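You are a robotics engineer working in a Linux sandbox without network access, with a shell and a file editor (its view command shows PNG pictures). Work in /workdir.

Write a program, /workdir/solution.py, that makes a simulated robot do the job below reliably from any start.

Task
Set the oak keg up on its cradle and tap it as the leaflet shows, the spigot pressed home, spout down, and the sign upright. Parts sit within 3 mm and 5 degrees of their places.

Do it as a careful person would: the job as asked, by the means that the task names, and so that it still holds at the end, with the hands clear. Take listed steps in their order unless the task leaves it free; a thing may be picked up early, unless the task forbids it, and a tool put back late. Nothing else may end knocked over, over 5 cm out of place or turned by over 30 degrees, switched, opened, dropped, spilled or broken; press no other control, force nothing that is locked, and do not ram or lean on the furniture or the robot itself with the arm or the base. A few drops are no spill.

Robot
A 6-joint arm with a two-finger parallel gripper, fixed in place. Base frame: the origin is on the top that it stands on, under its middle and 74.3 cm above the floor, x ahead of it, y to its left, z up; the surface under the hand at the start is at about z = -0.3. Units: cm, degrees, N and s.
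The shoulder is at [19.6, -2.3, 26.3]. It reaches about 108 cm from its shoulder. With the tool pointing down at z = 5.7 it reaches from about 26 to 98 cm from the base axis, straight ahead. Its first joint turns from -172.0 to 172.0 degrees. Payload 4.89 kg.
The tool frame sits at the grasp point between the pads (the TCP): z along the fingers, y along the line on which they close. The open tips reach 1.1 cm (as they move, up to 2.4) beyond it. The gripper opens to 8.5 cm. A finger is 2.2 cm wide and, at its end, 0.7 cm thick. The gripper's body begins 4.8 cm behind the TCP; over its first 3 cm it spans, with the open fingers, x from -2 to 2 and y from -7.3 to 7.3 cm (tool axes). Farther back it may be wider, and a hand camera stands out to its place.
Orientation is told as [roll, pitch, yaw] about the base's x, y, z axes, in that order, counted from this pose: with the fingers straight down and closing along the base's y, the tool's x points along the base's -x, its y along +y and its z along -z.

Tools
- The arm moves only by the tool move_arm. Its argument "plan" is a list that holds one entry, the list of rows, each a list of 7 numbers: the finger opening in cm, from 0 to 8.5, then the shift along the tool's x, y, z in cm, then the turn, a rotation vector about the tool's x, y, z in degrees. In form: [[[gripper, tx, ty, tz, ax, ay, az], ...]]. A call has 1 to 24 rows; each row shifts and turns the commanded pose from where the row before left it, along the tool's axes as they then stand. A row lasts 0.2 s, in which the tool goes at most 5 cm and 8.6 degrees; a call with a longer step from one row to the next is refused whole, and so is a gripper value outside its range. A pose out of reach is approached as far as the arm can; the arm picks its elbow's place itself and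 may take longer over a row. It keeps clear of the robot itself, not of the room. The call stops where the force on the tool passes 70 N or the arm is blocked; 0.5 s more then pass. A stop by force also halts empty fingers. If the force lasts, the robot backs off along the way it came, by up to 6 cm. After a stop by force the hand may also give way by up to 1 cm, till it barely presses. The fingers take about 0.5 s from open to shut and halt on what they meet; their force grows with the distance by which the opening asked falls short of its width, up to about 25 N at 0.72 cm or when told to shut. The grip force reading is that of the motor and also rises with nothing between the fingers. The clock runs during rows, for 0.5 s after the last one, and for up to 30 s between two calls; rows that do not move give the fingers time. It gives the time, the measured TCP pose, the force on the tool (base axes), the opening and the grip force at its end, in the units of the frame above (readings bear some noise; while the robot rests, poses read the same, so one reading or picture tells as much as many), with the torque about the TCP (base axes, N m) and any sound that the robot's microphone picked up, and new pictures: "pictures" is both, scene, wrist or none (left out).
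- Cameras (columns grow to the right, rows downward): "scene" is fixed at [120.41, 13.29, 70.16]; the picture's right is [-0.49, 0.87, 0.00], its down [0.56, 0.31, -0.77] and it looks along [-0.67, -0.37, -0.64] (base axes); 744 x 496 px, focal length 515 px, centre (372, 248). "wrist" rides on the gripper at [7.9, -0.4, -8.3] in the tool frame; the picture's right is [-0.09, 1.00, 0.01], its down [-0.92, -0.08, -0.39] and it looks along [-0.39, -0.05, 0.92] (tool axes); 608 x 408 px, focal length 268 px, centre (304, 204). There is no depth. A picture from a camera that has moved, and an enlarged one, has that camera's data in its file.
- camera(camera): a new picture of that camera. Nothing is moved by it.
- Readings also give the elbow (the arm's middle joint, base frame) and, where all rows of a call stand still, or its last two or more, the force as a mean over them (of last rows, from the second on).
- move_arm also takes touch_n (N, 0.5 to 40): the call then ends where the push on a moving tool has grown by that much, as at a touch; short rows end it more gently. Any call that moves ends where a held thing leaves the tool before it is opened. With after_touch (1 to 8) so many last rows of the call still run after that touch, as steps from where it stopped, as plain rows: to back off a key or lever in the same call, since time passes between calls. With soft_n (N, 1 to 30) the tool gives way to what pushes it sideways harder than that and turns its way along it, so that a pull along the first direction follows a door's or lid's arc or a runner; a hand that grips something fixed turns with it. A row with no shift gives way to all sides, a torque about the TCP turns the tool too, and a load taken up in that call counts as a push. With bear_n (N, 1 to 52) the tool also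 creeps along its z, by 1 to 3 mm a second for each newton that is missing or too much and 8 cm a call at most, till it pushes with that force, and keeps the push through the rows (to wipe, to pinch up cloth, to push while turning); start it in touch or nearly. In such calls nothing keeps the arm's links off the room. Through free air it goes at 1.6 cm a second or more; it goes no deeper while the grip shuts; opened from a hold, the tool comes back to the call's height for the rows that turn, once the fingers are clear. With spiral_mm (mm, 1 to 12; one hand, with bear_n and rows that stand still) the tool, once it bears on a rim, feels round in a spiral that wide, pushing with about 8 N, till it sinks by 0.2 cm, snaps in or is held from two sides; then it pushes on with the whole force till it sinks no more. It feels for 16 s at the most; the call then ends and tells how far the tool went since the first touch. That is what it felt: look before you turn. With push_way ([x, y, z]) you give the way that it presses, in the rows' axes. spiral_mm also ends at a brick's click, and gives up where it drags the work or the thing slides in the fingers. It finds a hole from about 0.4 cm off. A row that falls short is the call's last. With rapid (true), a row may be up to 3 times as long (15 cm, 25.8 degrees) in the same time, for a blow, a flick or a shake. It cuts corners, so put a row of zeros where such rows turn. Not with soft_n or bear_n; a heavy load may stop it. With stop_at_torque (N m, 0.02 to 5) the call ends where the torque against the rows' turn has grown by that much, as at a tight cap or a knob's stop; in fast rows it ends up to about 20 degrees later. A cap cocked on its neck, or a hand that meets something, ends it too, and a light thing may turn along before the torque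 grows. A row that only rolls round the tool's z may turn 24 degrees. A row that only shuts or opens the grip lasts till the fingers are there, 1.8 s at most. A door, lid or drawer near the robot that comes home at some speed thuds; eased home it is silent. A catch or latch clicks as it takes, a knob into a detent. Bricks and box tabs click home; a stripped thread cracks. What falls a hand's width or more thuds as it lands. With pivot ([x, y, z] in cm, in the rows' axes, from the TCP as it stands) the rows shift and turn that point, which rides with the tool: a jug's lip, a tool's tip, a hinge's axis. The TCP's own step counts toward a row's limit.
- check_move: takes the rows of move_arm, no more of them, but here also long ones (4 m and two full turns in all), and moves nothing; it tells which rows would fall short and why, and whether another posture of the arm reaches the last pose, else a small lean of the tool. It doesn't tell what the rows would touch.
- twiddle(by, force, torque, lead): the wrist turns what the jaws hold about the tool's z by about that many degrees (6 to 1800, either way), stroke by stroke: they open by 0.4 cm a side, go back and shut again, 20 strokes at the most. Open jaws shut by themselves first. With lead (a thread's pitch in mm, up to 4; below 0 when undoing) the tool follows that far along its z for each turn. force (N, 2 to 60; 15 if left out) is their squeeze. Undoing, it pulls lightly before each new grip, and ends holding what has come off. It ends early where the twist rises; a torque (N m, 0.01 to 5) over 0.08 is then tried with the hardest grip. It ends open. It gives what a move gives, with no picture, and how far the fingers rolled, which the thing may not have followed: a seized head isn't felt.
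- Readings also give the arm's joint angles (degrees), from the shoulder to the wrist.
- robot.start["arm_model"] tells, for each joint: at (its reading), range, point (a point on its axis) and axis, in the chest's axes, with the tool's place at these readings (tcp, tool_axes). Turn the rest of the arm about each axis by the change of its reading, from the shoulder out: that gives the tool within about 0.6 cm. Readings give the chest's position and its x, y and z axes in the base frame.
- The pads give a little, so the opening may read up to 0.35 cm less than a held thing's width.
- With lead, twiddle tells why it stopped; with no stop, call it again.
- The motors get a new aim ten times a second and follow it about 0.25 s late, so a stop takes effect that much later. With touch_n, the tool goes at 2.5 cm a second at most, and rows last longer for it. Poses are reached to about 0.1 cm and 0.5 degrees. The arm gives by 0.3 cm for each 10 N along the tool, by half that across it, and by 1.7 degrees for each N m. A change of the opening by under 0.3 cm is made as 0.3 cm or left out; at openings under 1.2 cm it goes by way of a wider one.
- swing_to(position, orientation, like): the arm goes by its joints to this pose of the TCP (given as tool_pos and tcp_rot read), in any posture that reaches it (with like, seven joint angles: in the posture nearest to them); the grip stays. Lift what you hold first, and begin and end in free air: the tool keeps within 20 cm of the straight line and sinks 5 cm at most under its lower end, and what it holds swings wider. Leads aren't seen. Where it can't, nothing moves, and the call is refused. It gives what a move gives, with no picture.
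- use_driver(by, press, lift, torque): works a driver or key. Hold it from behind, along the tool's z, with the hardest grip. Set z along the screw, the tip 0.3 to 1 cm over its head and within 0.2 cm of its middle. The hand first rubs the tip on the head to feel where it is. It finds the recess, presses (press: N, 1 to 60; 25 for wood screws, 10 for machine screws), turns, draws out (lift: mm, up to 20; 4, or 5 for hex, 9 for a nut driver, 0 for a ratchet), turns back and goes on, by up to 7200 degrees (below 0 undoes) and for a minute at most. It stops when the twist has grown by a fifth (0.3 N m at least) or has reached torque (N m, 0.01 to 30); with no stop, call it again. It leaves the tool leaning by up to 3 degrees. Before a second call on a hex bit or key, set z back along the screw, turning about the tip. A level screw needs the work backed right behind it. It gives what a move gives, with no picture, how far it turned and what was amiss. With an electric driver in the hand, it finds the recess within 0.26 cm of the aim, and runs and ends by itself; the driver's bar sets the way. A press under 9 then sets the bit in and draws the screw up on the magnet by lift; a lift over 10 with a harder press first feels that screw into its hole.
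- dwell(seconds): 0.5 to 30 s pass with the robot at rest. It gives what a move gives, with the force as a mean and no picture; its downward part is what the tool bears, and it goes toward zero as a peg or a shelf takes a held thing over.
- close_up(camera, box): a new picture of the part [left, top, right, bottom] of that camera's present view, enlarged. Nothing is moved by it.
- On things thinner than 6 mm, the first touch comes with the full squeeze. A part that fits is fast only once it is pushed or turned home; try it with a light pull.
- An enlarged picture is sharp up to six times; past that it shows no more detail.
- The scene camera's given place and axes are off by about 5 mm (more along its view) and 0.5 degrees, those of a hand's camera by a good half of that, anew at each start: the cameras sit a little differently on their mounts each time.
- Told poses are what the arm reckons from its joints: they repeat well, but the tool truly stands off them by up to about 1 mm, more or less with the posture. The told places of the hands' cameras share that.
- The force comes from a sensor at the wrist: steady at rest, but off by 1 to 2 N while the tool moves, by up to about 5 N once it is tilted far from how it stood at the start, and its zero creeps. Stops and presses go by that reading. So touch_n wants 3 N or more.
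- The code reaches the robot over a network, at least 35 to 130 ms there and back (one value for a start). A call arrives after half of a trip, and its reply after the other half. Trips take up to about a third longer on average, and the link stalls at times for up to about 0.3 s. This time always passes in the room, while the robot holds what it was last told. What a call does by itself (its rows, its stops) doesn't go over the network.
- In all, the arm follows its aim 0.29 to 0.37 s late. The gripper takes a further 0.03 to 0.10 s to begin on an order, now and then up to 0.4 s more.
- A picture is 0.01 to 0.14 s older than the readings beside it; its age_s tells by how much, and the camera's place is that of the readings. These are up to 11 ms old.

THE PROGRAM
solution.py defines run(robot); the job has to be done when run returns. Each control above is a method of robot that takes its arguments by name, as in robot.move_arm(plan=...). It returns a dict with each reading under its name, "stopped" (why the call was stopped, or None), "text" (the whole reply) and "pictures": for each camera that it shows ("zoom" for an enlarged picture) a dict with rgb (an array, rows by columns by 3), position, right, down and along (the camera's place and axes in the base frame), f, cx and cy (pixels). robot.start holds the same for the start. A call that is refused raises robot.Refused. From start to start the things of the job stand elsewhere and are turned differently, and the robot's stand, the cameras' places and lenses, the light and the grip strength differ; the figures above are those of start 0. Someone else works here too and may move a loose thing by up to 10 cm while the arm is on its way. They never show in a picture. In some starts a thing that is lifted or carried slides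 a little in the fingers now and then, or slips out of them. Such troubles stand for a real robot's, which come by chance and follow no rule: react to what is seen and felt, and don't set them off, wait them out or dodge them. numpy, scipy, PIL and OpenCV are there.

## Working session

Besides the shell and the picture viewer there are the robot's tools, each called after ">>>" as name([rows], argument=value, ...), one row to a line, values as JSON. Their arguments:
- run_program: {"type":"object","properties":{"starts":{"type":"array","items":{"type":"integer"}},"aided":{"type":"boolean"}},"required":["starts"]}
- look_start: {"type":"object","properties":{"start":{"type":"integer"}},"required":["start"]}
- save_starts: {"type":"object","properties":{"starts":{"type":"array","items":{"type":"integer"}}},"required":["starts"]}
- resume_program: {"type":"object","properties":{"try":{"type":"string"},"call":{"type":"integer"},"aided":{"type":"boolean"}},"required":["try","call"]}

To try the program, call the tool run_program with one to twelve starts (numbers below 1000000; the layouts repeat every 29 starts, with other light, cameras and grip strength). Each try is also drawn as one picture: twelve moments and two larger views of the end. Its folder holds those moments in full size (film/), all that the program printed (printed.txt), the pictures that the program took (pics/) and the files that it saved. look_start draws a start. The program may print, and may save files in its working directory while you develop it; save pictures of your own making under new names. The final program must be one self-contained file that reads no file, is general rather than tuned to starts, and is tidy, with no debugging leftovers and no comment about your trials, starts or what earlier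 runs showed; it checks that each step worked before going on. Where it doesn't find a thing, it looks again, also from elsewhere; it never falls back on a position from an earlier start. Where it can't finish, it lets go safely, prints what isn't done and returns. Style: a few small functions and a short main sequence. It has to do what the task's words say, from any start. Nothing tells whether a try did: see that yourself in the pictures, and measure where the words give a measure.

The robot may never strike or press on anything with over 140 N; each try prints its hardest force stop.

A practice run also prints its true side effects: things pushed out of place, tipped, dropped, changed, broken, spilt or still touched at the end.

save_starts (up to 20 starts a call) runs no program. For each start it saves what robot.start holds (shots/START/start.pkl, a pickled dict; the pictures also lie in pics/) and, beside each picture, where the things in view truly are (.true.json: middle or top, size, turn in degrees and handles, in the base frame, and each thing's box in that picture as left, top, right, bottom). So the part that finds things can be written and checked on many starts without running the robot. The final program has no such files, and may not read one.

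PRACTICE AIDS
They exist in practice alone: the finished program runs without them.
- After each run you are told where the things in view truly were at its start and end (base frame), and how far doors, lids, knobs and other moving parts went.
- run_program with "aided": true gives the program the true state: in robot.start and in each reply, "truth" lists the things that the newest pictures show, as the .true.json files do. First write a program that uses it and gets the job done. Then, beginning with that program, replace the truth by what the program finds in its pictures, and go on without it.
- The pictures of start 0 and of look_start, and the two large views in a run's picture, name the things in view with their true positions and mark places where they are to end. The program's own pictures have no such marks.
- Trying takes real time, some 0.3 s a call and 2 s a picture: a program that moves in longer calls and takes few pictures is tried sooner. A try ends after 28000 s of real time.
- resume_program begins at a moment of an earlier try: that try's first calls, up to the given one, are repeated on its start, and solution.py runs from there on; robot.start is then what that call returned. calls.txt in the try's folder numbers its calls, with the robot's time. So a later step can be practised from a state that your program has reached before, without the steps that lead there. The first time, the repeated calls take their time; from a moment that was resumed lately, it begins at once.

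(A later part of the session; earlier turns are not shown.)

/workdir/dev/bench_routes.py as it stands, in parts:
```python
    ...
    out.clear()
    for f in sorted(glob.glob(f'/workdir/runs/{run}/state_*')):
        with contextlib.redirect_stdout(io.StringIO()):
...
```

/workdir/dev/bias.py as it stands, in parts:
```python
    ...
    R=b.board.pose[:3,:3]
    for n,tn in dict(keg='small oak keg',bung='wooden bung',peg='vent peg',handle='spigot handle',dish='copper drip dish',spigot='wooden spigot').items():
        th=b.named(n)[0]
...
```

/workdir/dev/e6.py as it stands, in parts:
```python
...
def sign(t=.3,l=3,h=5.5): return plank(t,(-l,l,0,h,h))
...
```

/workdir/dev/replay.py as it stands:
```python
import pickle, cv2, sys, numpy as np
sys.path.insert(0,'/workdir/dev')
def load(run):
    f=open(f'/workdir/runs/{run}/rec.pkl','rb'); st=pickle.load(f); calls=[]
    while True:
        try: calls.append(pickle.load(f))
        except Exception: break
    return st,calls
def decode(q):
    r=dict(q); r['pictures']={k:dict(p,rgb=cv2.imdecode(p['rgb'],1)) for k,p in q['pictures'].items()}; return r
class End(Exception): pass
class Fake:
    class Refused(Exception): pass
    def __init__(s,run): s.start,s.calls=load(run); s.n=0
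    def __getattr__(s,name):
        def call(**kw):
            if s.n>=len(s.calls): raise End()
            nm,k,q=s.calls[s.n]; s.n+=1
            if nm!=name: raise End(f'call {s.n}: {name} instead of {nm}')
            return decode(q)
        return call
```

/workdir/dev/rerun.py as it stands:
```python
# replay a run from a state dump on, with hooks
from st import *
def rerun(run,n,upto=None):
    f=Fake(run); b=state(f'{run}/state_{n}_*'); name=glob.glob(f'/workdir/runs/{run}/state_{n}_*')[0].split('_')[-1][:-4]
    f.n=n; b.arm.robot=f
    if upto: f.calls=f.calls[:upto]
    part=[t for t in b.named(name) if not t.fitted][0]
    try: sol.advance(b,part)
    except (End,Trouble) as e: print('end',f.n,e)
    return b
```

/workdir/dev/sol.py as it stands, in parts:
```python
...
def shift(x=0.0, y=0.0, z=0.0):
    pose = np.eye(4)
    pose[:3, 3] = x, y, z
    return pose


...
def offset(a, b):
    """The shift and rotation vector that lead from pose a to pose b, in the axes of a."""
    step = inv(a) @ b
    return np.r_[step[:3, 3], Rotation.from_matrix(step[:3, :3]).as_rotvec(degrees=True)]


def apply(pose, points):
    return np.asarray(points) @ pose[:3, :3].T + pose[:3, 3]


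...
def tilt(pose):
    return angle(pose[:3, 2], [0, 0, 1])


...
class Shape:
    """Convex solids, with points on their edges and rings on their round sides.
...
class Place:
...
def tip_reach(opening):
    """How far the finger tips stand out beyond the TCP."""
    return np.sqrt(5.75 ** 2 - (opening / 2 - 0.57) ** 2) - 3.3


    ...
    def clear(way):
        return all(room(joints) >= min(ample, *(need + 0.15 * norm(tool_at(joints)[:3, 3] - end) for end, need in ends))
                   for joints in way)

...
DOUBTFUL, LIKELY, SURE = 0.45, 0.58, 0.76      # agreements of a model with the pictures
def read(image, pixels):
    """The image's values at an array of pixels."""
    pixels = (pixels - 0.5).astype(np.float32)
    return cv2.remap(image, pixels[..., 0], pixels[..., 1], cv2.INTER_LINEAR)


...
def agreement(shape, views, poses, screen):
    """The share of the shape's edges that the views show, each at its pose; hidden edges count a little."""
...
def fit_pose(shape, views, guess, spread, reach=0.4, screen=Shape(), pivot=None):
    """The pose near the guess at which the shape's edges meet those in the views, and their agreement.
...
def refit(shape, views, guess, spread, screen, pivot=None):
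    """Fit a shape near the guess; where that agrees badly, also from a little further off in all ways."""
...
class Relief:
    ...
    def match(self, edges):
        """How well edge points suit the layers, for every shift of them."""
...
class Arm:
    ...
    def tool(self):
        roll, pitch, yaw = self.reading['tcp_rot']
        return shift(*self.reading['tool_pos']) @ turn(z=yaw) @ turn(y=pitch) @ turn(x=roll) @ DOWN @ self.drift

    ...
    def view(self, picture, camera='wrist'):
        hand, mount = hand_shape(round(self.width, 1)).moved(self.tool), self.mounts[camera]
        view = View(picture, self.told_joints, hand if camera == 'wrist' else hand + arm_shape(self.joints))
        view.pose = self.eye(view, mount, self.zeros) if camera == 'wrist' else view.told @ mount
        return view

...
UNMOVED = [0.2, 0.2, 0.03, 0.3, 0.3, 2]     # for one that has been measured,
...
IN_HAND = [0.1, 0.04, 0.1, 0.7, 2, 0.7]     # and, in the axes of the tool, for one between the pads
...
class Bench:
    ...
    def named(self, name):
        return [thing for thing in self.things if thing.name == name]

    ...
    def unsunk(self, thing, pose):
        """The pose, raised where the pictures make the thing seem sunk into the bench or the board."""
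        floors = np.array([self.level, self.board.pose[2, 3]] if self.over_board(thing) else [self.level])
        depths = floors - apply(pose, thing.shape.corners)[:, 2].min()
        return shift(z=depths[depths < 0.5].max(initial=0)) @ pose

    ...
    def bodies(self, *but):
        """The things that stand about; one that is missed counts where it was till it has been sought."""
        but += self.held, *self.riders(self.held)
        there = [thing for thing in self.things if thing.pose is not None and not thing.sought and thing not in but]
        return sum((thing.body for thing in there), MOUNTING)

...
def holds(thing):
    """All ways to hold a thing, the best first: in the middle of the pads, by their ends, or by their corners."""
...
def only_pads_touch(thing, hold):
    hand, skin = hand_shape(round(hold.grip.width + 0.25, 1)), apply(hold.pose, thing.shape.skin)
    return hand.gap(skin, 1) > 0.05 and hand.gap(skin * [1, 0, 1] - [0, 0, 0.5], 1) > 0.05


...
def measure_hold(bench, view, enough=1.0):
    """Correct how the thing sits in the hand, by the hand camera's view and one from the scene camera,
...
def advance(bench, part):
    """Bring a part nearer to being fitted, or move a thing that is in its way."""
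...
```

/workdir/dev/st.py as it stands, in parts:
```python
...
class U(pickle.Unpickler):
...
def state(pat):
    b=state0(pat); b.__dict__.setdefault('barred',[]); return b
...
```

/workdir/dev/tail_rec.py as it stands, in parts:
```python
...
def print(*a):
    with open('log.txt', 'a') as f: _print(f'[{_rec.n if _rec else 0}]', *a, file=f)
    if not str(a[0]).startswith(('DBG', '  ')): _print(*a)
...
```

View /workdir/tmp/a.png

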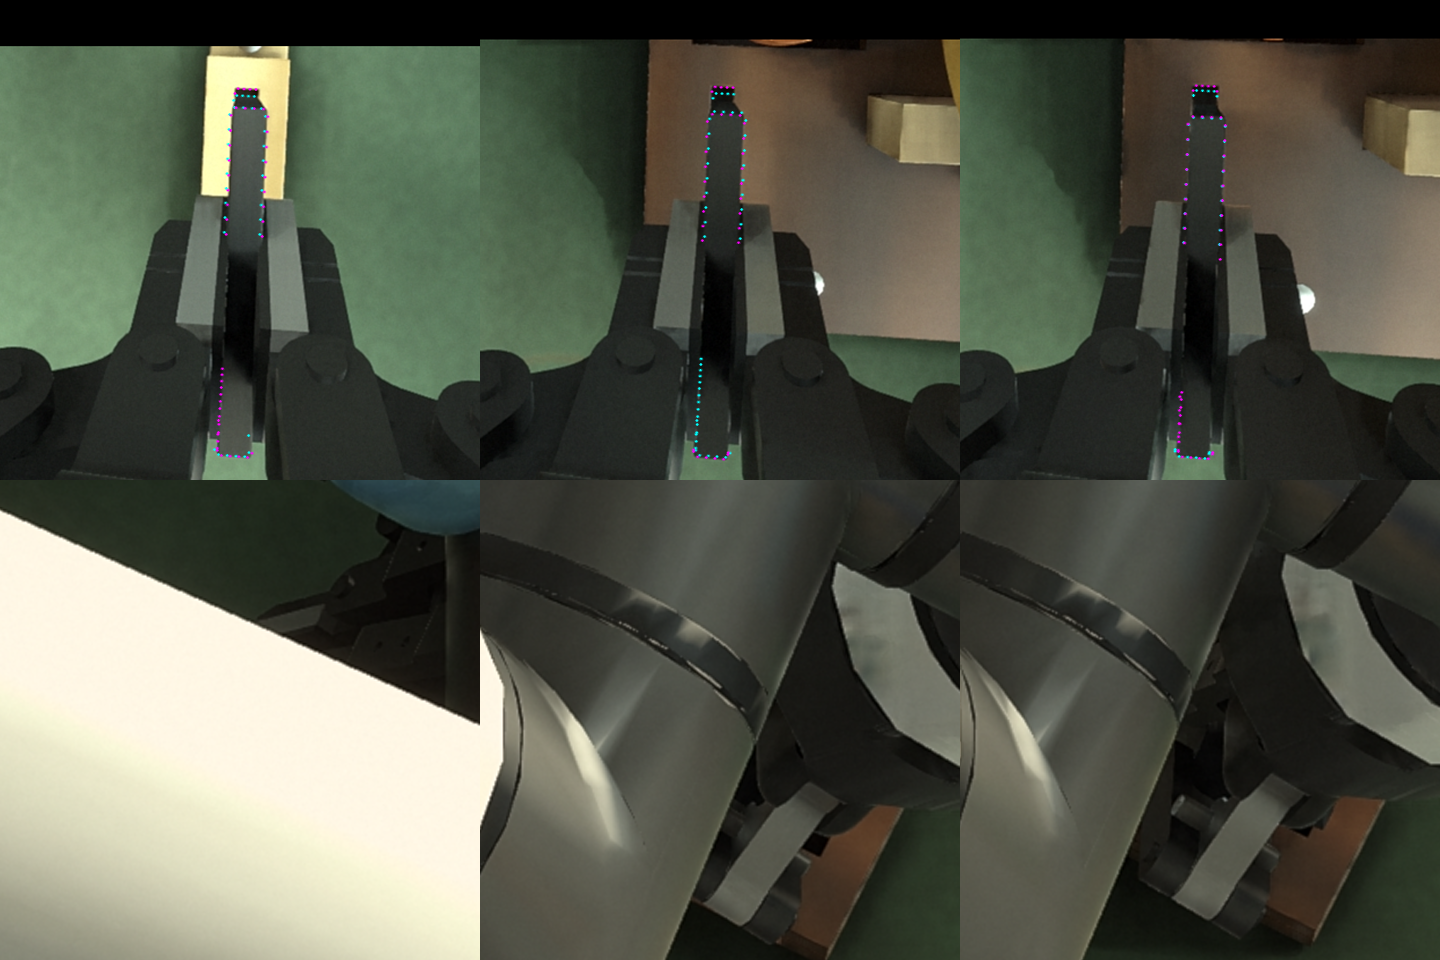

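```bash
cd /workdir && cat > tmp/s3.py <<'EOF'
import glob,re,numpy as np,collections
rows=[]; tot=collections.Counter()
for d in sorted(glob.glob('/workdir/runs/0[4-6]*')):
    try: L=open(d+'/log.txt').read().splitlines()
    except Exception: continue
    name=None
    for l in L:
        m=re.match(r'\[(\d+)\] DBG before (\w+) .* lean (\d+) cost (\d+)',l)
        if m: name,lean,cost,k=m[2],int(m[3]),int(m[4]),0
        m=re.match(r'\[(\d+)\] DBG hold \[(.*)\] (\S+) (\S+) (\S+)$',l)
        if m and name:
            o=np.array(m[2].split(),float); k+=1; tot[name]+=1
            if o[2]>0.07: rows.append((name,d.split('/')[-1],int(m[1]),lean,cost,k,o.tolist(),float(m[3]),float(m[4]),float(m[5])))
print(tot); print(collections.Counter(r[0] for r in rows))
for r in sorted(rows):
    if r[0]=='sign': print(*r)
EOF
python3 tmp/s3.py | cut -c1-150 | head -90
```

```text
Counter({'saddle': 269, 'rail': 253, 'sign': 178, 'keg': 158, 'handle': 144, 'dish': 132, 'spigot': 120, 'peg': 100, 'bung': 98})
Counter({'sign': 60, 'saddle': 10, 'spigot': 8, 'handle': 6, 'rail': 6, 'dish': 3, 'bung': 2, 'keg': 2})
sign 041_start33 768 10 19 1 [-0.04, 0.09, 0.2, 1.09, -0.95, 0.63] 0.58 0.68 0.68
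sign 041_start36 911 10 19 1 [-0.01, -0.04, 0.11, -0.45, -0.14, 0.48] 0.65 0.77 0.7
sign 041_start37 1053 20 38 1 [-0.3, -0.01, 0.24, -0.27, 2.49, 0.35] 0.69 0.44 0.73
sign 041_start37 1059 20 38 2 [-0.2, -0.15, 0.17, -1.57, 1.92, 0.45] 0.73 0.44 0.74
sign 047_start40 563 10 19 1 [0.03, -0.08, 0.15, -0.53, -0.62, -0.3] 0.62 0.71 0.76
sign 047_start62 650 10 19 1 [-0.03, -0.01, 0.08, -0.37, -0.1, 0.43] 0.82 0.76 0.81
sign 047_start66 617 20 38 1 [-0.15, -0.15, 0.11, -1.0, 1.6, 0.12] 0.7 0.57 0.71
sign 049_start44 654 10 19 1 [0.02, -0.01, 0.09, 0.0, -0.01, -0.08] 0.72 0.79 0.72
sign 049_start61 648 10 19 1 [-0.04, -0.02, 0.1, -0.47, 0.24, 0.1] 0.82 0.82 0.85
sign 049_start71 584 0 15 1 [0.01, 0.06, 0.08, 0.3, -0.19, 0.34] 0.73 0.84 0.78
sign 049_start76 629 10 19 1 [-0.03, -0.07, 0.1, -0.68, 0.31, -0.18] 0.77 0.73 0.78
sign 050_start31 653 10 19 1 [0.03, -0.07, 0.08, -0.28, -0.14, 0.13] 0.72 0.89 0.84
sign 050_start38 738 0 15 1 [-0.46, -0.04, 0.38, 0.43, 2.14, 0.59] 0.68 0.77 0.82
sign 050_start38 744 0 15 2 [-0.19, -0.03, 0.14, -0.42, 1.13, -0.06] 0.76 0.6 0.77
sign 050_start38 757 0 15 3 [-0.17, -0.05, 0.18, -1.08, 0.42, 0.63] 0.63 0.59 0.74
sign 050_start38 769 0 15 5 [-0.53, -0.11, 0.37, -0.58, -1.71, -0.26] 0.39 0.65 0.74
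sign 050_start38 799 0 15 10 [-0.18, -0.05, 0.11, -0.08, 2.61, -1.99] 0.46 0.44 0.53
sign 050_start46 669 10 19 1 [-0.03, 0.01, 0.1, 0.28, 0.11, -0.37] 0.76 0.88 0.83
sign 051_start30 579 0 15 1 [-0.07, -0.08, 0.09, -0.56, 0.16, -0.17] 0.72 0.72 0.81
sign 052_start60 565 10 19 1 [-0.03, -0.08, 0.08, -0.48, -0.06, -0.31] 0.59 0.87 0.75
sign 052_start68 593 10 19 1 [-0.06, -0.03, 0.13, -0.65, 0.05, -0.1] 0.81 0.89 0.83
sign 052_start95 592 20 38 1 [-0.14, 0.08, 0.08, 0.4, 1.77, 0.08] 0.66 0.71 0.7
sign 061_start2038 629 20 38 1 [-0.16, -0.08, 0.12, 0.24, 1.23, 0.25] 0.68 0.75 0.66
sign 061_start2038 635 20 38 2 [-0.16, 0.07, 0.13, -0.21, 1.86, -0.13] 0.46 0.76 0.69
sign 061_start2925 600 20 38 2 [0.22, 0.04, 0.21, 0.41, -0.72, 0.41] 0.57 0.82 0.7
sign 061_start3033 678 10 19 1 [0.01, -0.01, 0.11, -0.08, 0.22, 0.14] 0.74 0.88 0.82
sign 061_start3037 639 10 19 1 [-0.05, 0.0, 0.13, 0.24, -0.11, -0.1] 0.77 0.83 0.77
sign 065_start2906 661 10 19 3 [-0.27, 0.05, 0.16, 0.17, 2.05, -0.37] 0.69 0.74 0.7
sign 065_start5020 584 0 15 1 [-0.05, 0.12, 0.13, 0.78, 0.15, 0.5] 0.77 0.81 0.77
sign 065_start5025 713 20 56 1 [-0.33, 0.01, 0.14, -0.04, 3.84, -0.06] 0.79 0.64 0.77
sign 065_start5025 729 20 56 3 [-0.07, 0.03, 0.08, 0.03, 0.62, -0.11] 0.81 0.68 0.8
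sign 065_start5025 741 20 56 4 [-0.03, 0.04, 0.21, 0.46, -0.36, -0.2] 0.76 0.76 0.81
sign 065_start5025 754 20 56 5 [-0.0, -0.34, 0.21, -3.27, -0.69, -0.04] 0.52 0.68 0.81
sign 066_start2908 706 20 38 1 [-0.19, 0.03, 0.12, 0.17, 1.56, -0.16] 0.72 0.58 0.72
sign 066_start2908 715 20 38 3 [-0.1, -0.05, 0.09, -0.06, 0.78, 0.26] 0.53 0.76 0.68
sign 066_start5054 629 20 38 1 [-0.18, 0.04, 0.13, 0.0, 1.84, 0.21] 0.67 0.62 0.78
sign 066_start5054 635 20 38 2 [-0.18, -0.03, 0.13, 0.02, 2.06, -0.03] 0.68 0.55 0.72
sign 066_start5054 638 20 38 3 [-0.14, 0.02, 0.11, -0.04, 1.03, 0.61] 0.6 0.61 0.76
sign 066_start5054 647 20 38 4 [0.11, -0.08, 0.12, -0.61, -2.16, -0.51] 0.48 0.58 0.72
sign 066_start5054 670 20 38 6 [-0.24, -0.07, 0.13, -0.5, 2.38, 0.11] 0.56 0.57 0.71
sign 066_start5054 673 20 38 7 [-0.18, -0.08, 0.17, -0.6, 1.76, 0.51] 0.54 0.6 0.74
sign 066_start5054 685 20 38 9 [-0.24, -0.14, 0.15, -1.21, 2.08, 0.31] 0.44 0.59 0.73
sign 066_start5054 696 20 38 11 [-0.26, -0.1, 0.18, -0.73, 2.07, 0.56] 0.44 0.59 0.73
sign 066_start5054 722 4 37 1 [0.2, -0.15, 0.08, -1.7, -1.28, 0.65] 0.52 0.55 0.66
sign 066_start5054 728 4 37 2 [-0.15, -0.08, 0.1, -0.23, 1.42, 0.41] 0.43 0.59 0.71
sign 066_start5083 776 20 38 1 [-0.16, -0.11, 0.15, -0.83, 1.92, 0.15] 0.63 0.57 0.71
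sign 066_start5083 782 20 38 2 [-0.27, 0.09, 0.18, 1.28, 2.08, 0.14] 0.49 0.55 0.68
sign 066_start5083 797 20 38 4 [-0.15, 0.05, 0.21, 0.33, 0.03, 0.01] 0.5 0.55 0.68
sign 066_start5083 806 20 38 5 [0.05, -0.44, 0.11, -4.38, -1.22, 0.0] 0.57 0.61 0.74
sign 066_start5083 809 20 38 6 [-0.21, -0.22, 0.12, -1.9, 2.08, 0.63] 0.5 0.57 0.68
sign 066_start5083 823 20 38 8 [-0.34, -0.24, 0.22, -2.31, 2.9, 0.04] 0.54 0.57 0.65
sign 066_start5083 831 20 38 9 [-0.18, 0.2, 0.33, 2.95, -1.71, -0.01] 0.47 0.59 0.69
sign 066_start5083 834 20 38 10 [-0.33, -0.17, 0.15, -1.53, 5.58, 1.04] 0.56 0.6 0.68
sign 066_start5083 845 20 38 12 [-0.44, -0.27, 0.26, -2.04, 3.33, 0.68] 0.52 0.6 0.67
sign 066_start5083 925 10 37 1 [-0.38, -0.11, 0.11, -0.89, 3.66, -0.33] 0.73 0.66 0.79
sign 066_start5083 931 10 37 2 [0.13, -0.2, 0.16, -1.92, -1.27, -0.19] 0.49 0.65 0.77
sign 066_start5083 934 10 37 3 [-0.27, -0.24, 0.09, -2.18, 1.99, 0.12] 0.63 0.72 0.83
sign 066_start5083 943 10 37 4 [-0.39, 0.32, 0.44, 3.95, 4.58, 0.98] 0.52 0.66 0.74
sign 066_start5083 956 10 37 5 [-0.11, -0.09, 0.12, -1.06, 1.41, -0.4] 0.56 0.68 0.76
sign 066_start5083 1040 20 56 1 [0.01, -0.0, 0.08, 0.06, 0.48, -0.12] 0.75 0.65 0.78
```

```bash
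cd /workdir && sed -e "s/if o\[2\]>0.07:/if float(m[5])>0.75 and float(m[5])>float(m[3])+0.15 and np.linalg.norm(o[:3])>0.15:/" -e "s/if r\[0\]=='sign': //" tmp/s3.py > tmp/s4.py; python3 tmp/s4.py | cut -c1-130 | awk 'NR%2==0' | head -50; sed -n '/^def plank/,/^$/p;/^def prism/,/^$/p;/^class Shape/,/    def gap/p' src/10_geometry.py src/20_kit.py; ls runs/*/rec.pkl | wc -l; ls -d runs/*/state_*_sign.pkl | cut -d/ -f2 | uniq | tr '\n' ' '
```

```text
Counter({'rail': 18, 'saddle': 17, 'handle': 14, 'sign': 12, 'keg': 10, 'spigot': 3, 'bung': 2, 'dish': 1})
bung 052_start95 500 0 15 2 [0.04, -0.01, 0.26, -0.05, -0.54, 0.0] 0.21 0.83 0.82
handle 041_start37 743 20 78 2 [-0.0, -0.33, -1.06, -9.99, 0.89, 0.66] 0.38 0.49 0.81
handle 049_start64 571 10 44 1 [-0.07, 0.05, -0.57, 2.38, 0.46, 2.14] 0.35 0.86 0.83
handle 050_start63 547 0 20 2 [0.04, 0.05, -0.34, -0.27, 0.17, 0.25] 0.22 0.84 0.88
handle 064_start2904 235 0 15 1 [0.31, -0.08, -0.36, 0.23, -1.08, -0.86] 0.63 0.85 0.85
handle 065_start2906 508 10 44 1 [0.05, 0.16, -0.46, 2.3, -1.26, 15.01] 0.5 0.85 0.83
handle 065_start5025 521 19 78 2 [-0.03, -0.05, -0.16, -0.18, 0.09, 0.15] 0.5 0.81 0.89
handle 066_start5052 477 9 24 1 [0.07, 0.1, -0.64, -0.34, 0.04, -0.87] 0.21 0.78 0.85
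keg 043_start42 508 16 33 1 [0.73, 0.01, 0.06, 0.01, -5.88, -0.19] 0.2 0.9 0.87
keg 044_start47 457 19 43 2 [-0.25, 0.01, -0.01, -0.03, 1.48, -0.07] 0.42 0.89 0.82
keg 049_start34 369 55 49 1 [0.93, -0.17, 0.29, -1.54, -6.8, 0.01] 0.21 0.85 0.77
keg 049_start34 447 45 15 2 [0.17, -0.04, 0.02, -0.27, -1.31, -0.06] 0.58 0.87 0.84
keg 052_start95 369 10 21 2 [0.07, 0.07, -0.71, 0.06, -0.46, 0.12] 0.23 0.87 0.85
rail 041_start33 233 0 15 2 [-0.04, -0.02, -0.44, -0.02, 0.16, -0.08] 0.64 0.84 0.82
rail 041_start37 221 10 19 2 [-0.03, 0.03, -0.47, 0.31, 0.12, 0.0] 0.55 0.45 0.82
rail 049_start71 227 0 15 2 [-0.06, -0.07, -0.43, -0.52, -0.04, -0.24] 0.59 0.85 0.78
rail 051_start30 207 0 15 1 [0.1, 0.01, -0.15, 1.02, 0.38, -0.07] 0.38 0.86 0.82
rail 061_start2925 225 20 25 2 [0.05, -0.01, -0.49, 0.16, -0.36, -0.09] 0.56 0.84 0.81
rail 064_start2908 227 10 19 2 [-0.04, 0.01, -0.66, 0.51, 0.46, 0.27] 0.53 0.88 0.81
rail 064_start2908 359 10 19 3 [-0.02, 0.01, 0.29, 0.2, -0.08, 0.04] 0.63 0.86 0.8
rail 065_start2908 214 10 19 1 [0.04, -0.0, -0.21, -0.72, 0.56, -0.13] 0.5 0.88 0.84
rail 066_start2908 229 50 160 2 [0.14, 0.45, 0.01, 0.13, -0.08, 0.31] 0.23 0.39 0.85
saddle 041_start36 539 60 33 2 [0.23, 0.04, -0.04, 0.05, 3.24, -0.27] 0.46 0.83 0.78
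saddle 046_start39 433 50 107 1 [0.38, -0.15, 0.11, -0.44, -0.92, -1.56] 0.57 0.88 0.8
saddle 049_start44 360 10 19 1 [0.01, -0.16, 0.03, -1.22, -0.22, 0.14] 0.47 0.83 0.77
saddle 050_start63 248 0 15 2 [0.09, -0.01, -0.66, 0.25, -1.92, 0.19] 0.52 0.86 0.81
saddle 051_start29 308 30 65 1 [-0.32, -0.01, -0.33, -0.19, 4.14, -0.09] 0.55 0.75 0.83
saddle 051_start35 330 10 19 2 [0.0, 0.02, -0.3, -0.12, 0.52, 0.23] 0.6 0.83 0.79
saddle 052_start68 246 50 107 1 [0.56, -0.05, -0.25, -0.64, 1.66, -0.34] 0.52 0.53 0.91
saddle 064_start2908 429 10 19 1 [-0.04, 0.15, -0.11, 0.51, 0.05, 0.66] 0.34 0.86 0.81
saddle 066_start5054 326 10 19 2 [0.45, 0.01, -0.1, -0.07, 2.01, 0.37] 0.46 0.61 0.79
sign 052_start60 773 60 143 2 [-0.03, 0.28, -0.08, 3.98, -0.18, -0.1] 0.35 0.83 0.9
sign 065_start5023 187 0 15 2 [0.02, -0.17, -0.03, -0.36, 0.0, -1.52] 0.46 0.8 0.88
sign 065_start5025 689 10 37 3 [-0.15, 0.08, 0.03, 0.48, 1.63, -0.29] 0.5 0.68 0.81
sign 066_start5054 638 20 38 3 [-0.14, 0.02, 0.11, -0.04, 1.03, 0.61] 0.6 0.61 0.76
sign 066_start5083 931 10 37 2 [0.13, -0.2, 0.16, -1.92, -1.27, -0.19] 0.49 0.65 0.77
sign 066_start5083 956 10 37 5 [-0.11, -0.09, 0.12, -1.06, 1.41, -0.4] 0.56 0.68 0.76
spigot 052_start95 403 3 15 2 [0.0, 0.27, 0.0, -0.31, -0.24, 0.09] 0.35 0.7 0.81
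class Shape:
    """Convex solids, with points on their edges and rings on their round sides.

    An edge point is [place, direction]; a ring is [centre, axis, radius, slope].
    """

    def __init__(self, solids=(), edges=(), rings=(), faces=None):
        self.solids = list(solids)
        self.faces = faces or [np.unique(ConvexHull(solid).equations.round(4), axis=0) for solid in solids]
        self.edges = np.reshape(edges, (-1, 6))
        self.rings = np.reshape(rings, (-1, 8))

    def __add__(self, other):
        return Shape(self.solids + other.solids, np.r_[self.edges, other.edges], np.r_[self.rings, other.rings],
                     self.faces + other.faces)

    def moved(self, pose=np.eye(4), scale=1.0):
        edges, rings = self.edges.copy(), self.rings.copy()
        for rows in edges, rings:
            rows[:, :3] = apply(pose, rows[:, :3]) * scale
            rows[:, 3:6] = rows[:, 3:6] @ pose[:3, :3].T
        rings[:, 6] *= scale
        return Shape([apply(pose, solid) * scale for solid in self.solids], edges, rings,
                     [faces @ inv(pose) * [1, 1, 1, scale] for faces in self.faces])

    @cached_property
    def corners(self):
        return np.concatenate(self.solids or [self.edges[:, :3]])

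    @cached_property
    def middle(self):
        return (self.corners.min(0) + self.corners.max(0)) / 2

    @cached_property
    def radius(self):
        return norm(self.corners - self.middle, axis=1).max()

    @cached_property
    def bounds(self):
        return np.array([[solid.min(0), solid.max(0)] for solid in self.solids]).reshape(-1, 2, 3)

    @cached_property
    def skin(self):
        """Points all over the surface, closer together on small solids."""
        points = []
        for solid in self.solids:
            pitch = 0.15 + 0.08 * np.median(np.ptp(solid, axis=0)) + 0.02 * np.ptp(solid, axis=0).max()
            steps = np.linspace(0, 1, int(norm(np.ptp(solid, axis=0)) / pitch) + 2)
            shares = np.array([(a, b, 1 - a - b) for a in steps for b in steps if a + b < 1.001])
            dense = (shares @ solid[ConvexHull(solid).simplices]).reshape(-1, 3)
            points += [solid, dense[np.unique((dense / pitch).round(), axis=0, return_index=True)[1]]]
        return np.concatenate(points)

    @cached_property
    def outlines(self):
        """48 edge points, counted from its middle, as seen from far off on each of the SIDES."""
        found = [self.outline(self.middle + 1000 * side) - np.r_[self.middle, 0, 0, 0] for side in SIDES]
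        return np.float32([edges[np.linspace(0, len(edges) - 1, 48).astype(int)] for edges in found])

    def gap(self, points, most):
def plank(half, *columns):
    """A plank that is mirrored in x, from the columns (x0, x1, bottom, top at x0, top at x1) of its right half."""
    columns = [(-b, -a, low, hb, ha) for a, b, low, ha, hb in columns[::-1] if a > 0] + list(columns)
    path = [p for a, b, _, ha, hb in columns for p in ((a, ha), (b, hb))]
    path += [p for a, b, low, _, _ in columns[::-1] for p in ((b, low), (a, low))]
    path = np.array([p for p, _ in itertools.groupby(path)], float)
    bends = np.array([angle(p - a, b - p) for a, p, b in zip(np.roll(path, 1, 0), path, np.roll(path, -1, 0))])
    solids = [np.array([(x, y, z) for x, z in ((a, low), (b, low), (a, ha), (b, hb)) for y in (-half, half)])
              for a, b, low, ha, hb in columns]
    sides = [lines([(x, y, z) for x, z in path[bends > 1]]) for y in (-half, half)]
    across = [lines([(x, -half, z), (x, half, z)], False, 0.15) for x, z in path[bends > 30]]
    return sum(sides + across, Shape(solids))

117
030_start14 030_start3 031_start18 035_start12 035_start15 035_start6 036_start11 036_start4 036_start5 036_start7 036_start8 037_start10 037_start13 037_start16 037_start17 037_start18 037_start19 038_start0 038_start1 038_start19 038_start2 038_start3 038_start6 039_start12 039_start14 039_start15 039_start17 039_start6 039_start9 040_start9 041_start33 041_start36 041_start37 047_start40 047_start45 047_start62 047_start66 049_start34 049_start44 049_start61 049_start64 049_start71 049_start76 050_start31 050_start38 050_start46 050_start48 050_start59 050_start63 051_start29 051_start30 051_start32 051_start41 051_start43 052_start35 052_start58 052_start60 052_start65 052_start68 052_start95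 061_start2038 061_start2047 061_start2925 061_start3033 061_start3037 064_start2914 065_start2906 065_start5020 065_start5023 065_start5025 066_start2906 066_start2908 066_start5052 066_start5054 066_start5081 066_start5083 
```

```bash
cd /workdir && cat > tmp/s5.py <<'EOF'
# collect the sign's in-hand measurements
from st import *
import os
sol.print=lambda *a:None
out={}
for d in sorted(glob.glob('/workdir/runs/0[4-6]*')):
    run=d.split('/')[-1]; S=sorted(glob.glob(d+'/state_*_sign.pkl'),key=lambda f:int(f.split('_')[-2]))
    if not S or not os.path.exists(d+'/rec.pkl') or run<'047': continue
    n=int(S[0].split('_')[-2]); b=state(f'{run}/state_{n}_sign*'); b.arm.__dict__.setdefault('zeros',np.zeros(4))
    start,calls=load(run); sign=b.named('sign')[0]; arm=b.arm
    # the pre-grasp zoom, then the grip
    k=n; last=None
    while True:
        nm,kw,r=calls[k]; k+=1
        if nm=='move_arm':
            arm.reading=r; arm.aim=arm.tool
            if kw['plan'][0][0][0]==0 and 0.4<r['width']<0.8: break
        elif nm=='close_up' and kw['camera']=='wrist': last=arm.view(decode(r)['pictures']['zoom'])
        if k>n+25: break
    if k>n+25: print(run,'skip'); continue
    pose,ag=refit(sign.shape,[last],sign.pose,UNMOVED,b.bodies(sign)); pose=b.unsunk(sign,pose)
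    hold=inv(arm.tool)@pose; hold=shift(y=-apply(hold,[0,0,4.3])[1])@hold
    b.held=sign; M=[]
    while len(M)<3 and k<len(calls):
        nm,kw,r=calls[k]; k+=1
        if nm=='move_arm':
            arm.reading=r; arm.aim=arm.tool
            if not 0.4<r['width']<0.8: break
        elif r['pictures'] and kw.get('camera')=='wrist':
            v=arm.view(list(decode(r)['pictures'].values())[0]); s=None
            if calls[k][1].get('camera')=='scene': s=arm.view(list(decode(calls[k][2])['pictures'].values())[0],'scene')
            tr=[t for t in r.get('truth',[]) if 'sign' in t['name']]
            M.append(dict(n=k,reading={a:c for a,c in arm.reading.items() if a not in('pictures','truth','text')},view=v,scene=s,truth=tr[0] if tr else None))
    arm.reading=M[0]['reading']
    out[run]=(b,hold,M); print(run,len(M),round(180-tilt(arm.tool)),[m['truth'] and m['truth']['tilt'] for m in M],flush=True)
pickle.dump(out,open('tmp/sign_holds.pkl','wb'))
EOF
T=580 ./P tmp/s5.py; ls -la tmp/sign_holds.pkl
```

```text
047_start40 3 10 [0, 1, 1]
047_start45 3 1 [1, 0, 1]
047_start62 3 10 [1, 0, 0]
047_start66 3 20 [0, 2, 1]
049_start34 3 0 [0, 0, 1]
049_start44 3 10 [0, 0, 0]
049_start61 skip
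049_start64 3 10 [0, 0, 0]
049_start71 3 0 [0, 1, 1]
049_start76 3 10 [1, 0, 0]
050_start31 3 10 [0, 0, 0]
050_start38 3 0 [0, 2, 3]
050_start46 3 10 [0, 0, 0]
050_start48 3 10 [0, 0, 0]
050_start59 3 1 [1, 0, 0]
050_start63 1 0 [1]
051_start29 skip
051_start30 1 0 [0]
051_start32 3 10 [0, 0, 0]
051_start41 1 10 [0]
051_start43 3 10 [0, 0, 0]
052_start35 3 10 [0, 0, 0]
052_start58 3 1 [1, 0, 0]
052_start60 1 10 [0]
052_start65 3 10 [0, 0, 0]
052_start68 3 10 [0, 0, 0]
052_start95 3 20 [0, 2, 1]
061_start2038 3 20 [0, 1, 3]
061_start2047 3 10 [0, 1, 0]
061_start2925 3 20 [0, 1, 1]
061_start3033 3 10 [0, 0, 0]
061_start3037 3 10 [0, 0, 1]
064_start2914 3 11 [1, 1, 0]
065_start2906 3 10 [0, 0, 0]
065_start5020 3 1 [1, 1, 0]
065_start5023 3 10 [0, 1, 0]Traceback (most recent call last):
  File "/workdir/tmp/s5.py", line 34, in <module>
    arm.reading=M[0]['reading']
                ~^^^
IndexError: list index out of range
ls: cannot access 'tmp/sign_holds.pkl': No such file or directory
```

```bash
cd /workdir && sed -i "s/^    arm.reading=M\[0\]\['reading'\]/    if not M: continue\n    arm.reading=M[0]['reading']; arm.first={}/" tmp/s5.py && T=580 ./P tmp/s5.py | tail -6; ls -la tmp/sign_holds.pkl
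cat > tmp/s6.py <<'EOF'
from st import *
import sys
sol.print=lambda *a:None
D=U(open('tmp/sign_holds.pkl','rb')).load()
def chain(b,hold,M,slide=None):
    b.hold=hold.copy(); errs=[]
    for i,m in enumerate(M):
        b.arm.reading=m['reading']; b.arm.aim=b.arm.tool
        if slide and i==1: b.hold=inv(b.arm.tool)@shift(z=slide)@b.arm.tool@b.hold
        blank=[]
        def look(*a,**k):
            if m['scene'] is not None: return m['scene']
            raise KeyError
        b.arm.look=look
        try: ok=sol.measure_hold(b,m['view'],b.hold_agreed-0.08 if i==2 else 1)
        except KeyError: ok=True
        o=offset(hold,b.hold); errs.append(np.r_[o[:3],o[4],ok])
    return errs[-1]
def variant(name,full):
    e=full.edges
    if name=='full': return full
    if name=='nofoot': return Shape(full.solids,e[~((e[:,2]<0.01)&(abs(e[:,4])>0.5))])
res={}
for run,(b,hold,M) in D.items():
    if len(M)<3: continue
    full=b.held.shape; row=[]
    for name in 'full','nofoot':
        b.held.shape=variant(name,full)
        for slide in None,0.4,0.8:
            e=chain(b,hold,M,slide); res.setdefault((name,slide),[]).append(e); row.append('%5.2f %5.2f %5.2f %4.1f%s'%(*e[:4],' ' if e[4] else '!'))
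    print(run[:3],run[9:].ljust(4),'|'.join(row),flush=True)
for k,v in res.items(): v=np.abs(v); print(k,np.median(v,0),np.percentile(v,90,axis=0),v.max(0))
EOF
T=580 ./P tmp/s6.py
```

```text
066_start2906 3 10 [None, None, None]
066_start2908 3 20 [0, 2, 2]
066_start5052 3 10 [0, 0, 1]
066_start5054 3 20 [0, 2, 4]
066_start5081 3 10 [0, 1, 0]
066_start5083 3 20 [0, 2, 4]
-rw-r--r-- 1 agent agent 213288723 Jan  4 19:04 tmp/sign_holds.pkl
047 40    0.02  0.07  0.15  0.2 | 0.45  0.05  0.48 -2.7 | 0.18  0.08  1.00  1.1 |-0.06  0.06  0.09  0.8 | 0.47  0.06  0.51 -2.9 | 0.01  0.08  0.87  2.3 
047 45    0.04  0.02 -0.01 -0.4 | 0.03  0.02 -0.01 -0.4 | 0.03  0.02  0.19 -0.5 | 0.06  0.01 -0.03 -0.5 | 0.06  0.01 -0.02 -0.5 | 0.05  0.01  0.20 -0.7 
047 62    0.07  0.02  0.06 -0.1 | 0.08  0.02  0.09 -0.1 | 0.25  0.05  0.98  1.0 | 0.06  0.02  0.05  0.0 | 0.13  0.03  0.13 -0.3 | 0.10  0.02  0.09 -0.2 
047 66   -0.11 -0.03  0.11  1.2 |-0.32 -0.33  0.27  3.2 |-0.03 -0.06  0.89 -0.2 |-0.03 -0.03  0.06  0.4 |-0.18 -0.03  0.17  1.8 | 0.06 -0.06  0.76 -1.0 
049 34   -0.13 -0.08  0.13  0.7 |-0.18 -0.08  0.18  0.9 |-0.16 -0.08  0.16  0.8 |-0.17 -0.08  0.16  1.1 |-0.21 -0.08  0.19  1.2 |-0.22 -0.08  0.17  1.3 
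049 44   -0.10  0.02  0.08  0.2 |-0.09  0.02  0.09  0.2 |-0.10  0.02  0.08  0.2 |-0.17  0.02  0.03  0.7 |-0.15  0.02  0.05  0.6 |-0.25  0.02 -0.07  0.5 
049 64   -0.01  0.04 -0.00  0.1 |-0.02  0.03  0.02  0.2 |-0.02  0.03  0.02  0.2 |-0.08  0.05  0.05  0.7 |-0.12  0.06  0.09  0.9 |-0.11  0.06  0.08  0.9 
049 71   -0.01  0.06  0.12 -0.1 |-0.08  0.06  0.17  0.2 |-0.04  0.06  0.14  0.0 |-0.04  0.06  0.14  0.0 |-0.09  0.06  0.18  0.2 |-0.09  0.06  0.17  0.2 
049 76    0.05  0.03  0.03 -0.3 | 0.06  0.03  0.04 -0.3 | 0.06  0.03  0.04 -0.3 | 0.08  0.03  0.05 -0.6 | 0.10  0.03  0.07 -0.7 | 0.04  0.03  0.02 -0.3 
050 31   -0.06 -0.03  0.08  0.2 | 0.04  0.09  0.40  0.4 | 0.03  0.09  0.39  0.4 | 0.12  0.08  0.24  0.0 | 0.25  0.08  0.38  0.0 | 0.10  0.09  0.43  0.0 
050 38   -0.64 -0.08  0.53  3.3 |-0.71 -0.06  0.61  3.0 |-0.50 -0.07  1.08  1.8 |-0.64 -0.08  0.53  3.3 |-0.74 -0.08  0.61  3.7 |-0.56 -0.07  0.94  2.6 
050 46    0.05 -0.02  0.10 -0.2 | 0.07 -0.03  0.12 -0.2 |-0.06 -0.04  0.78 -0.2 | 0.03 -0.02  0.08  0.0 |-0.00 -0.04  0.45 -0.4 |-0.03 -0.04  0.78 -0.5 
050 48   -0.03 -0.01  0.10  0.4 |-0.16 -0.03  0.23  0.7 |-0.59 -0.06  0.73 -0.2 |-0.09 -0.04  0.16  0.5 |-0.18 -0.04  0.26  0.9 |-0.21 -0.07  0.87 -0.6 
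050 59   -0.07  0.02  0.03  0.1 |-0.07  0.04  0.04  0.1 |-0.07  0.03  0.04  0.1 |-0.04  0.01  0.02 -0.0 |-0.08  0.04  0.04  0.2 | 0.35  0.01  1.52  2.3 
051 32   -0.03  0.11  0.05 -0.1 |-0.04  0.11  0.07 -0.2 |-0.11  0.14  0.48 -0.4 |-0.01  0.11  0.02 -0.2 |-0.26  0.13  0.33 -0.8 |-0.13  0.14  0.58 -0.5 
051 43   -0.02 -0.01  0.06  0.1 |-0.01 -0.01  0.07  0.1 |-0.02 -0.02  0.06  0.0 |-0.03 -0.01  0.06  0.2 |-0.01 -0.01  0.08  0.2 |-0.04  0.01  0.05  0.2 
052 35    0.02 -0.08 -0.04 -0.1 | 0.01 -0.08 -0.02 -0.1 | 0.01 -0.08 -0.03 -0.1 | 0.17 -0.09 -0.16 -1.0 | 0.08 -0.09 -0.06 -0.6 | 0.07 -0.09 -0.06 -0.6 
052 58   -0.03 -0.00  0.05  0.2 |-0.03 -0.01  0.06  0.3 |-0.30  0.01  0.86  0.8 |-0.08 -0.01  0.09  0.6 |-0.11 -0.02  0.11  0.7 |-0.11 -0.00  0.24  0.7 
052 65    0.06 -0.06  0.05 -0.2 | 0.07 -0.06  0.07 -0.2 | 0.06 -0.04  0.07 -0.0 | 0.02 -0.08  0.03  0.1 | 0.04 -0.08  0.05  0.0 | 0.03 -0.08  0.03  0.1 
052 68    0.01 -0.01  0.17 -0.0 | 0.02 -0.01  0.19 -0.0 | 0.02 -0.01  0.19  0.0 |-0.05 -0.01  0.11 -0.0 | 0.03 -0.01  0.19  0.0 | 0.03 -0.01  0.19  0.0 
052 95   -0.01  0.03  0.05  0.2 |-0.01  0.03  0.06  0.2 |-0.03  0.05  0.32  0.2 |-0.02  0.03  0.04  0.3 |-0.06  0.03  0.10  0.6 |-0.07  0.04  0.34  0.6 
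061 2038 -0.32 -0.01  0.26  3.1 |-0.33 -0.01  0.28  3.2 |-0.34 -0.02  0.96  3.0 |-0.17 -0.01  0.14  1.8 |-0.36 -0.01  0.30  3.6 |-0.08 -0.02  0.91  0.5 
061 2047 -0.01 -0.00  0.06  0.1 |-0.00  0.00  0.07  0.1 |-0.01  0.00  0.06  0.1 |-0.01  0.00  0.06  0.1 | 0.00  0.00  0.08  0.1 |-0.02 -0.00  0.06  0.1 
061 2925 -0.03 -0.10  0.12 -0.0 |-0.02 -0.10  0.15  0.0 |-0.02 -0.10  0.14  0.0 |-0.02 -0.10  0.14  0.0 |-0.01 -0.10  0.15 -0.1 | 0.06 -0.12  0.97 -0.1 
061 3033  0.08 -0.04  0.10 -0.1 | 0.09 -0.04  0.10 -0.1 | 0.09 -0.04  0.11 -0.1 | 0.08 -0.04  0.09 -0.1 | 0.10 -0.04  0.11 -0.2 | 0.09 -0.05  0.11 -0.2 
061 3037  0.06 -0.01  0.08 -0.3 | 0.08 -0.01  0.11 -0.3 | 0.15 -0.01  0.53  0.3 | 0.09 -0.01  0.10 -0.5 | 0.17 -0.01  0.17 -1.0 | 0.16 -0.02  0.17 -0.8 
064 2914 -0.07 -0.04  0.09  0.6 |-0.06 -0.03  0.11  0.5 |-0.07 -0.04  0.09  0.6 |-0.10 -0.03  0.07  0.7 |-0.06 -0.03  0.10  0.6 | 0.18  0.17  0.80 -0.0 
065 2906 -0.00  0.10 -0.04 -0.1 |-0.27  0.15  0.12  1.9 |-0.29  0.15  0.15  2.0 |-0.03  0.03 -0.04  0.1 | 0.02 -0.03 -0.08 -0.2 |-0.04  0.03 -0.03  0.2 
065 5020 -0.03  0.01  0.13  0.1 |-0.17  0.01  0.47  0.6 |-0.18  0.00  0.51  0.8 |-0.20 -0.00  0.23  0.9 |-0.26 -0.00  0.30  0.9 |-0.20  0.01  0.39  0.2 
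065 5023  0.08 -0.08 -0.06 -0.6 |-0.02 -0.06  0.03 -0.0 | 0.02 -0.15 -0.00 -0.3 | 0.07 -0.08 -0.05 -0.5 |-0.03 -0.06  0.04  0.1 | 0.07 -0.16 -0.03 -0.7 
066 2906  0.02  0.03 -0.04 -0.2 |-0.14  0.15  0.08  0.9 |-0.65  0.17  0.94  3.0 | 0.01  0.14 -0.03 -0.2 |-0.09  0.15  0.05  0.5 |-0.57  0.17  0.95  2.2 
066 2908 -0.30 -0.01  0.21  2.9 |-0.30 -0.01  0.21  2.8 |-0.31 -0.01  0.24  2.9 |-0.06 -0.02  0.06  0.5 |-0.11 -0.01  0.09  0.9 |-0.16 -0.01  0.14  1.4 
066 5052  0.03 -0.08 -0.08 -0.4 |-0.01 -0.08 -0.04 -0.2 |-0.20  0.06  0.79 -1.2 | 0.09 -0.04 -0.10 -0.9 |-0.30 -0.04  0.18  1.7 | 0.35 -0.14 -0.30 -2.7 
066 5054 -0.48  0.03  0.39  4.9 |-0.48  0.02  0.39  4.9 |-0.48  0.02  0.39  4.9 | 0.13 -0.05 -0.04 -0.9 |-0.06 -0.01  0.08  0.9 | 3.09 -0.20  3.87 -73.9 
066 5081 -0.02  0.06 -0.01  0.1 |-0.05  0.06  0.03  0.1 |-0.05  0.06  0.03  0.1 |-0.04  0.06 -0.00  0.2 |-0.07  0.06  0.05  0.3 |-0.07  0.06  0.05  0.3 
066 5083 -0.42 -0.01  0.34  4.0 | 0.02 -0.01  0.04 -0.1 |-0.05  0.07  0.97 -0.5 | 0.05 -0.01  0.01 -0.3 |-0.11 -0.02  0.13  1.2 | 0.02  0.06  0.83 -1.0 
('full', None) [0.04 0.03 0.08 0.19 1.  ] [0.31 0.08 0.24 2.98 1.  ] [0.64 0.11 0.53 4.92 1.  ]
('full', 0.4) [0.07 0.03 0.1  0.23 1.  ] [0.32 0.11 0.39 2.91 1.  ] [0.71 0.33 0.61 4.9  1.  ]
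('full', 0.8) [0.07 0.04 0.22 0.32 1.  ] [0.41 0.12 0.96 2.42 1.  ] [0.65 0.17 1.08 4.91 1.  ]
('nofoot', None) [0.06 0.03 0.06 0.44 1.  ] [0.17 0.09 0.16 0.97 1.  ] [0.64 0.14 0.53 3.25 1.  ]
('nofoot', 0.4) [0.1  0.04 0.11 0.58 1.  ] [0.28 0.08 0.35 1.74 1.  ] [0.74 0.15 0.61 3.7  1.  ]
('nofoot', 0.8) [0.09 0.06 0.22 0.56 1.  ] [0.35 0.15 0.95 2.26 1.  ] [ 3.09  0.2   3.87 73.89  1.  ]
```

```bash
cd /workdir && cat > tmp/s7.py <<'EOF'
exec(open('/workdir/tmp/s6.py').read().split('res={}')[0])
def make(k,SL,pen,use_both=0.0):
    def mh(bench,view,enough=1.0):
        thing, tool, screen = bench.held, bench.arm.tool, bench.bodies()
        guess, pads = tool @ bench.hold, tool @ shift(z=tip_reach(bench.arm.width) - 0.7)
        bench.hold_agreed = before = agreement(thing.shape, [view], [guess], screen)
        if before > max(enough, DOUBTFUL): return True
        from_afar = bench.arm.look(); from_afar.doubt = bench.scene_doubt
        views=[view,from_afar]
        fits=[fit_pose(thing.shape, views, guess, IN_HAND, 0.35, screen, pads),refit(thing.shape, views, guess, IN_HAND, screen, pads)]
        fits+=[fit_pose(thing.shape, views, shift(z=-d)@guess, SL, 0.2, screen) for d in np.arange(0,1.3,0.2)]
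        fits = [(pose, both, agreement(thing.shape, [view], [pose], screen)) for pose, both in fits]
        def merit(f):
            m=apply(f[0]-guess,thing.shape.middle)
            return (1-use_both)*f[2]+use_both*f[1]-0.2*norm(m*[1,1,pen if m[2]<0 else k])
        pose,both,after=max(fits,key=merit)
        if max(both, after) > DOUBTFUL: bench.hold, bench.hold_agreed = inv(tool) @ pose, after
        return max(both, after) > DOUBTFUL
    return mh
SL=[0.05,0.05,0.03,0.3,0.3,0.3]
V=eval(sys.argv[1])
res={}
for run,(b,hold,M) in D.items():
    if len(M)<3: continue
    row=[]
    for name,f in V.items():
        sol.measure_hold=f
        for slide in None,0.45,0.85:
            e=chain(b,hold,M,slide); res.setdefault((name,slide),[]).append(e); row.append('%5.2f %5.2f %5.2f %4.1f%s'%(*e[:4],' ' if e[4] else '!'))
    if len(sys.argv)>2: print(run[:3],run[9:].ljust(4),'|'.join(row),flush=True)
for k,v in res.items(): v=np.abs(v)[:,:4]; print(k,np.median(v,0),np.percentile(v,90,axis=0),v.max(0),'bad',((v>[.2,.15,.3,1.5]).any(1)).sum())
EOF
cat P; (T=570 ./P tmp/s7.py "{'a':make(5,SL,0.3),'b':make(5,SL,0.3,0.5)}" > tmp/o1.txt &  T=570 ./P tmp/s7.py "{'c':make(3,SL,0.5,0.5),'d':make(5,SL,0.3,1)}" > tmp/o2.txt; wait); cat tmp/o1.txt tmp/o2.txt
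```

```text
#!/bin/bash
OMP_NUM_THREADS=1 PYTHONPATH=$PYTHONPATH:/workdir/dev exec timeout ${T:-560} python3 "$@"
('a', None) [0.03 0.02 0.03 0.1 ] [0.07 0.08 0.2  0.32] [0.11 0.17 0.67 0.43] bad 2
('a', 0.45) [0.03 0.03 0.07 0.12] [0.08 0.08 0.19 0.25] [0.24 0.17 0.6  0.34] bad 3
('a', 0.85) [0.03 0.03 0.07 0.12] [0.09 0.11 0.23 0.33] [0.33 0.17 0.68 3.06] bad 6
('b', None) [0.02 0.03 0.03 0.11] [0.07 0.08 0.09 0.36] [0.11 0.16 0.4  1.61] bad 2
('b', 0.45) [0.02 0.03 0.06 0.11] [0.07 0.08 0.13 0.23] [0.24 0.16 0.45 1.51] bad 4
('b', 0.85) [0.02 0.03 0.07 0.14] [0.1  0.12 0.29 1.12] [0.43 0.17 0.64 3.06] bad 9
('c', None) [0.02 0.03 0.04 0.11] [0.06 0.08 0.09 0.28] [0.11 0.16 0.17 0.59] bad 1
('c', 0.45) [0.02 0.03 0.08 0.12] [0.1  0.08 0.4  0.41] [0.3  0.15 0.6  1.95] bad 7
('c', 0.85) [0.03 0.03 0.08 0.15] [0.14 0.09 0.52 0.98] [0.33 0.15 0.96 3.06] bad 9
('d', None) [0.02 0.03 0.03 0.1 ] [0.07 0.08 0.09 0.29] [0.11 0.16 0.4  1.61] bad 2
('d', 0.45) [0.02 0.03 0.07 0.12] [0.09 0.08 0.4  0.28] [0.24 0.16 0.6  1.51] bad 7
('d', 0.85) [0.03 0.03 0.07 0.13] [0.11 0.09 0.45 0.71] [0.33 0.16 0.64 3.06] bad 8
```

```bash
cd /workdir && cat > dev/bench_hold.py <<'EOF'
# both in-hand measures, side by side on recorded aided runs, against the truth
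from rerun import *
import os
src=open('/workdir/tmp/s7.py').read(); exec(src[src.index('def make'):src.index('V=eval')])
old=sol.measure_hold; sol.print=lambda *a:None
V={'new':make(5,SL,0.4,0.5),'new0':make(5,SL,0.4,0.0)}
NAMES={'rail':'rail','saddle':'saddle','keg':'oak keg','handle':'handle','bung':'bung','peg':'peg','dish':'dish','sign':'sign','spigot':'wooden spigot'}
rows=[]; ch={}
def hook(b,view,enough=1.0):
    n=b.arm.robot.n; calls=b.arm.robot.calls; tool=b.arm.tool; mid=b.held.shape.middle
    tr=[t for t in calls[n-1][2].get('truth',[]) if NAMES[b.held.name] in t['name']]
    if not ch: ch.update({k:(b.hold,1) for k in V}); ch['k']=0; ch['init']=b.hold
    ch['k']+=1
    looks=[]; lk=b.arm.look
    b.arm.look=lambda *a,**k: looks.append(lk(*a,**k)) or looks[-1]
    r=old(b,view,enough); keep=b.hold,b.hold_agreed
    b.arm.look=lambda *a,**k: looks[0]
    P={'init':tool@ch['init'],'old':tool@b.hold}
    for k,f in V.items():
        b.hold,b.hold_agreed=ch[k]
        try: f(b,view,1 if enough==1 else b.hold_agreed-0.08)
        except IndexError: pass
        ch[k]=b.hold,b.hold_agreed; P[k]=tool@b.hold
    del b.arm.look; b.hold,b.hold_agreed=keep
    if tr:
        t=min(tr,key=lambda t:norm(t['centre']-apply(P['old'],mid)))
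        rows.append((run,n,b.held.name,ch['k'],{k:np.r_[apply(p,mid)-t['centre'],tilt(p)-t['tilt']] for k,p in P.items()}))
    if ch['k']>=3: raise End()
    return r
sol.measure_hold=hook
for run in sys.argv[2:]:
    F=Fake(run)
    for f in sorted(glob.glob(f'/workdir/runs/{run}/state_*')):
        n,name=f[:-4].split('_')[-2:]; b=state(f'{run}/state_{n}_*'); F.n=int(n); b.arm.robot=F; ch.clear()
        try: sol.advance(b,[t for t in b.named(name) if not t.fitted][0])
        except (End,Trouble,GiveUp): pass
        sol.holds.cache_clear(); sol.only_pads_touch.cache_clear()
    pickle.dump(rows,open(sys.argv[1],'wb'))
EOF
(T=1500 ./P dev/bench_hold.py tmp/h1.pkl 065_start2906 065_start5020 065_start5023 065_start5025 066_start2908 > tmp/o1.txt 2>&1 & T=1500 ./P dev/bench_hold.py tmp/h2.pkl 066_start2906 066_start5052 066_start5054 066_start5081 066_start5083 > tmp/o2.txt 2>&1; wait); cat tmp/o1.txt tmp/o2.txt | tail
cat > tmp/s8.py <<'EOF'
import pickle,numpy as np
np.set_printoptions(precision=3,suppress=True,linewidth=200)
R=pickle.load(open('tmp/h1.pkl','rb'))+pickle.load(open('tmp/h2.pkl','rb'))
R=[r for r in R if r[3]>=2]
for name in sorted({r[2] for r in R}):
    rr=[r for r in R if r[2]==name]
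    print(name,len(rr),' '.join(f"{k} {np.abs([r[4][k][:3] for r in rr]).mean(0)}" for k in rr[0][4]))
for r in R:
    if np.abs(r[4]['new']-r[4]['old'])[:3].max()>0.09 : print(*r[:4],*[f'{k} {r[4][k].round(2)}' for k in ('old','new','new0')])
EOF
python3 tmp/s8.py
```

```text
Still running in the background as job /tmp/bash_jobs.1000/4962b5fae6bb (pid 19014).
```

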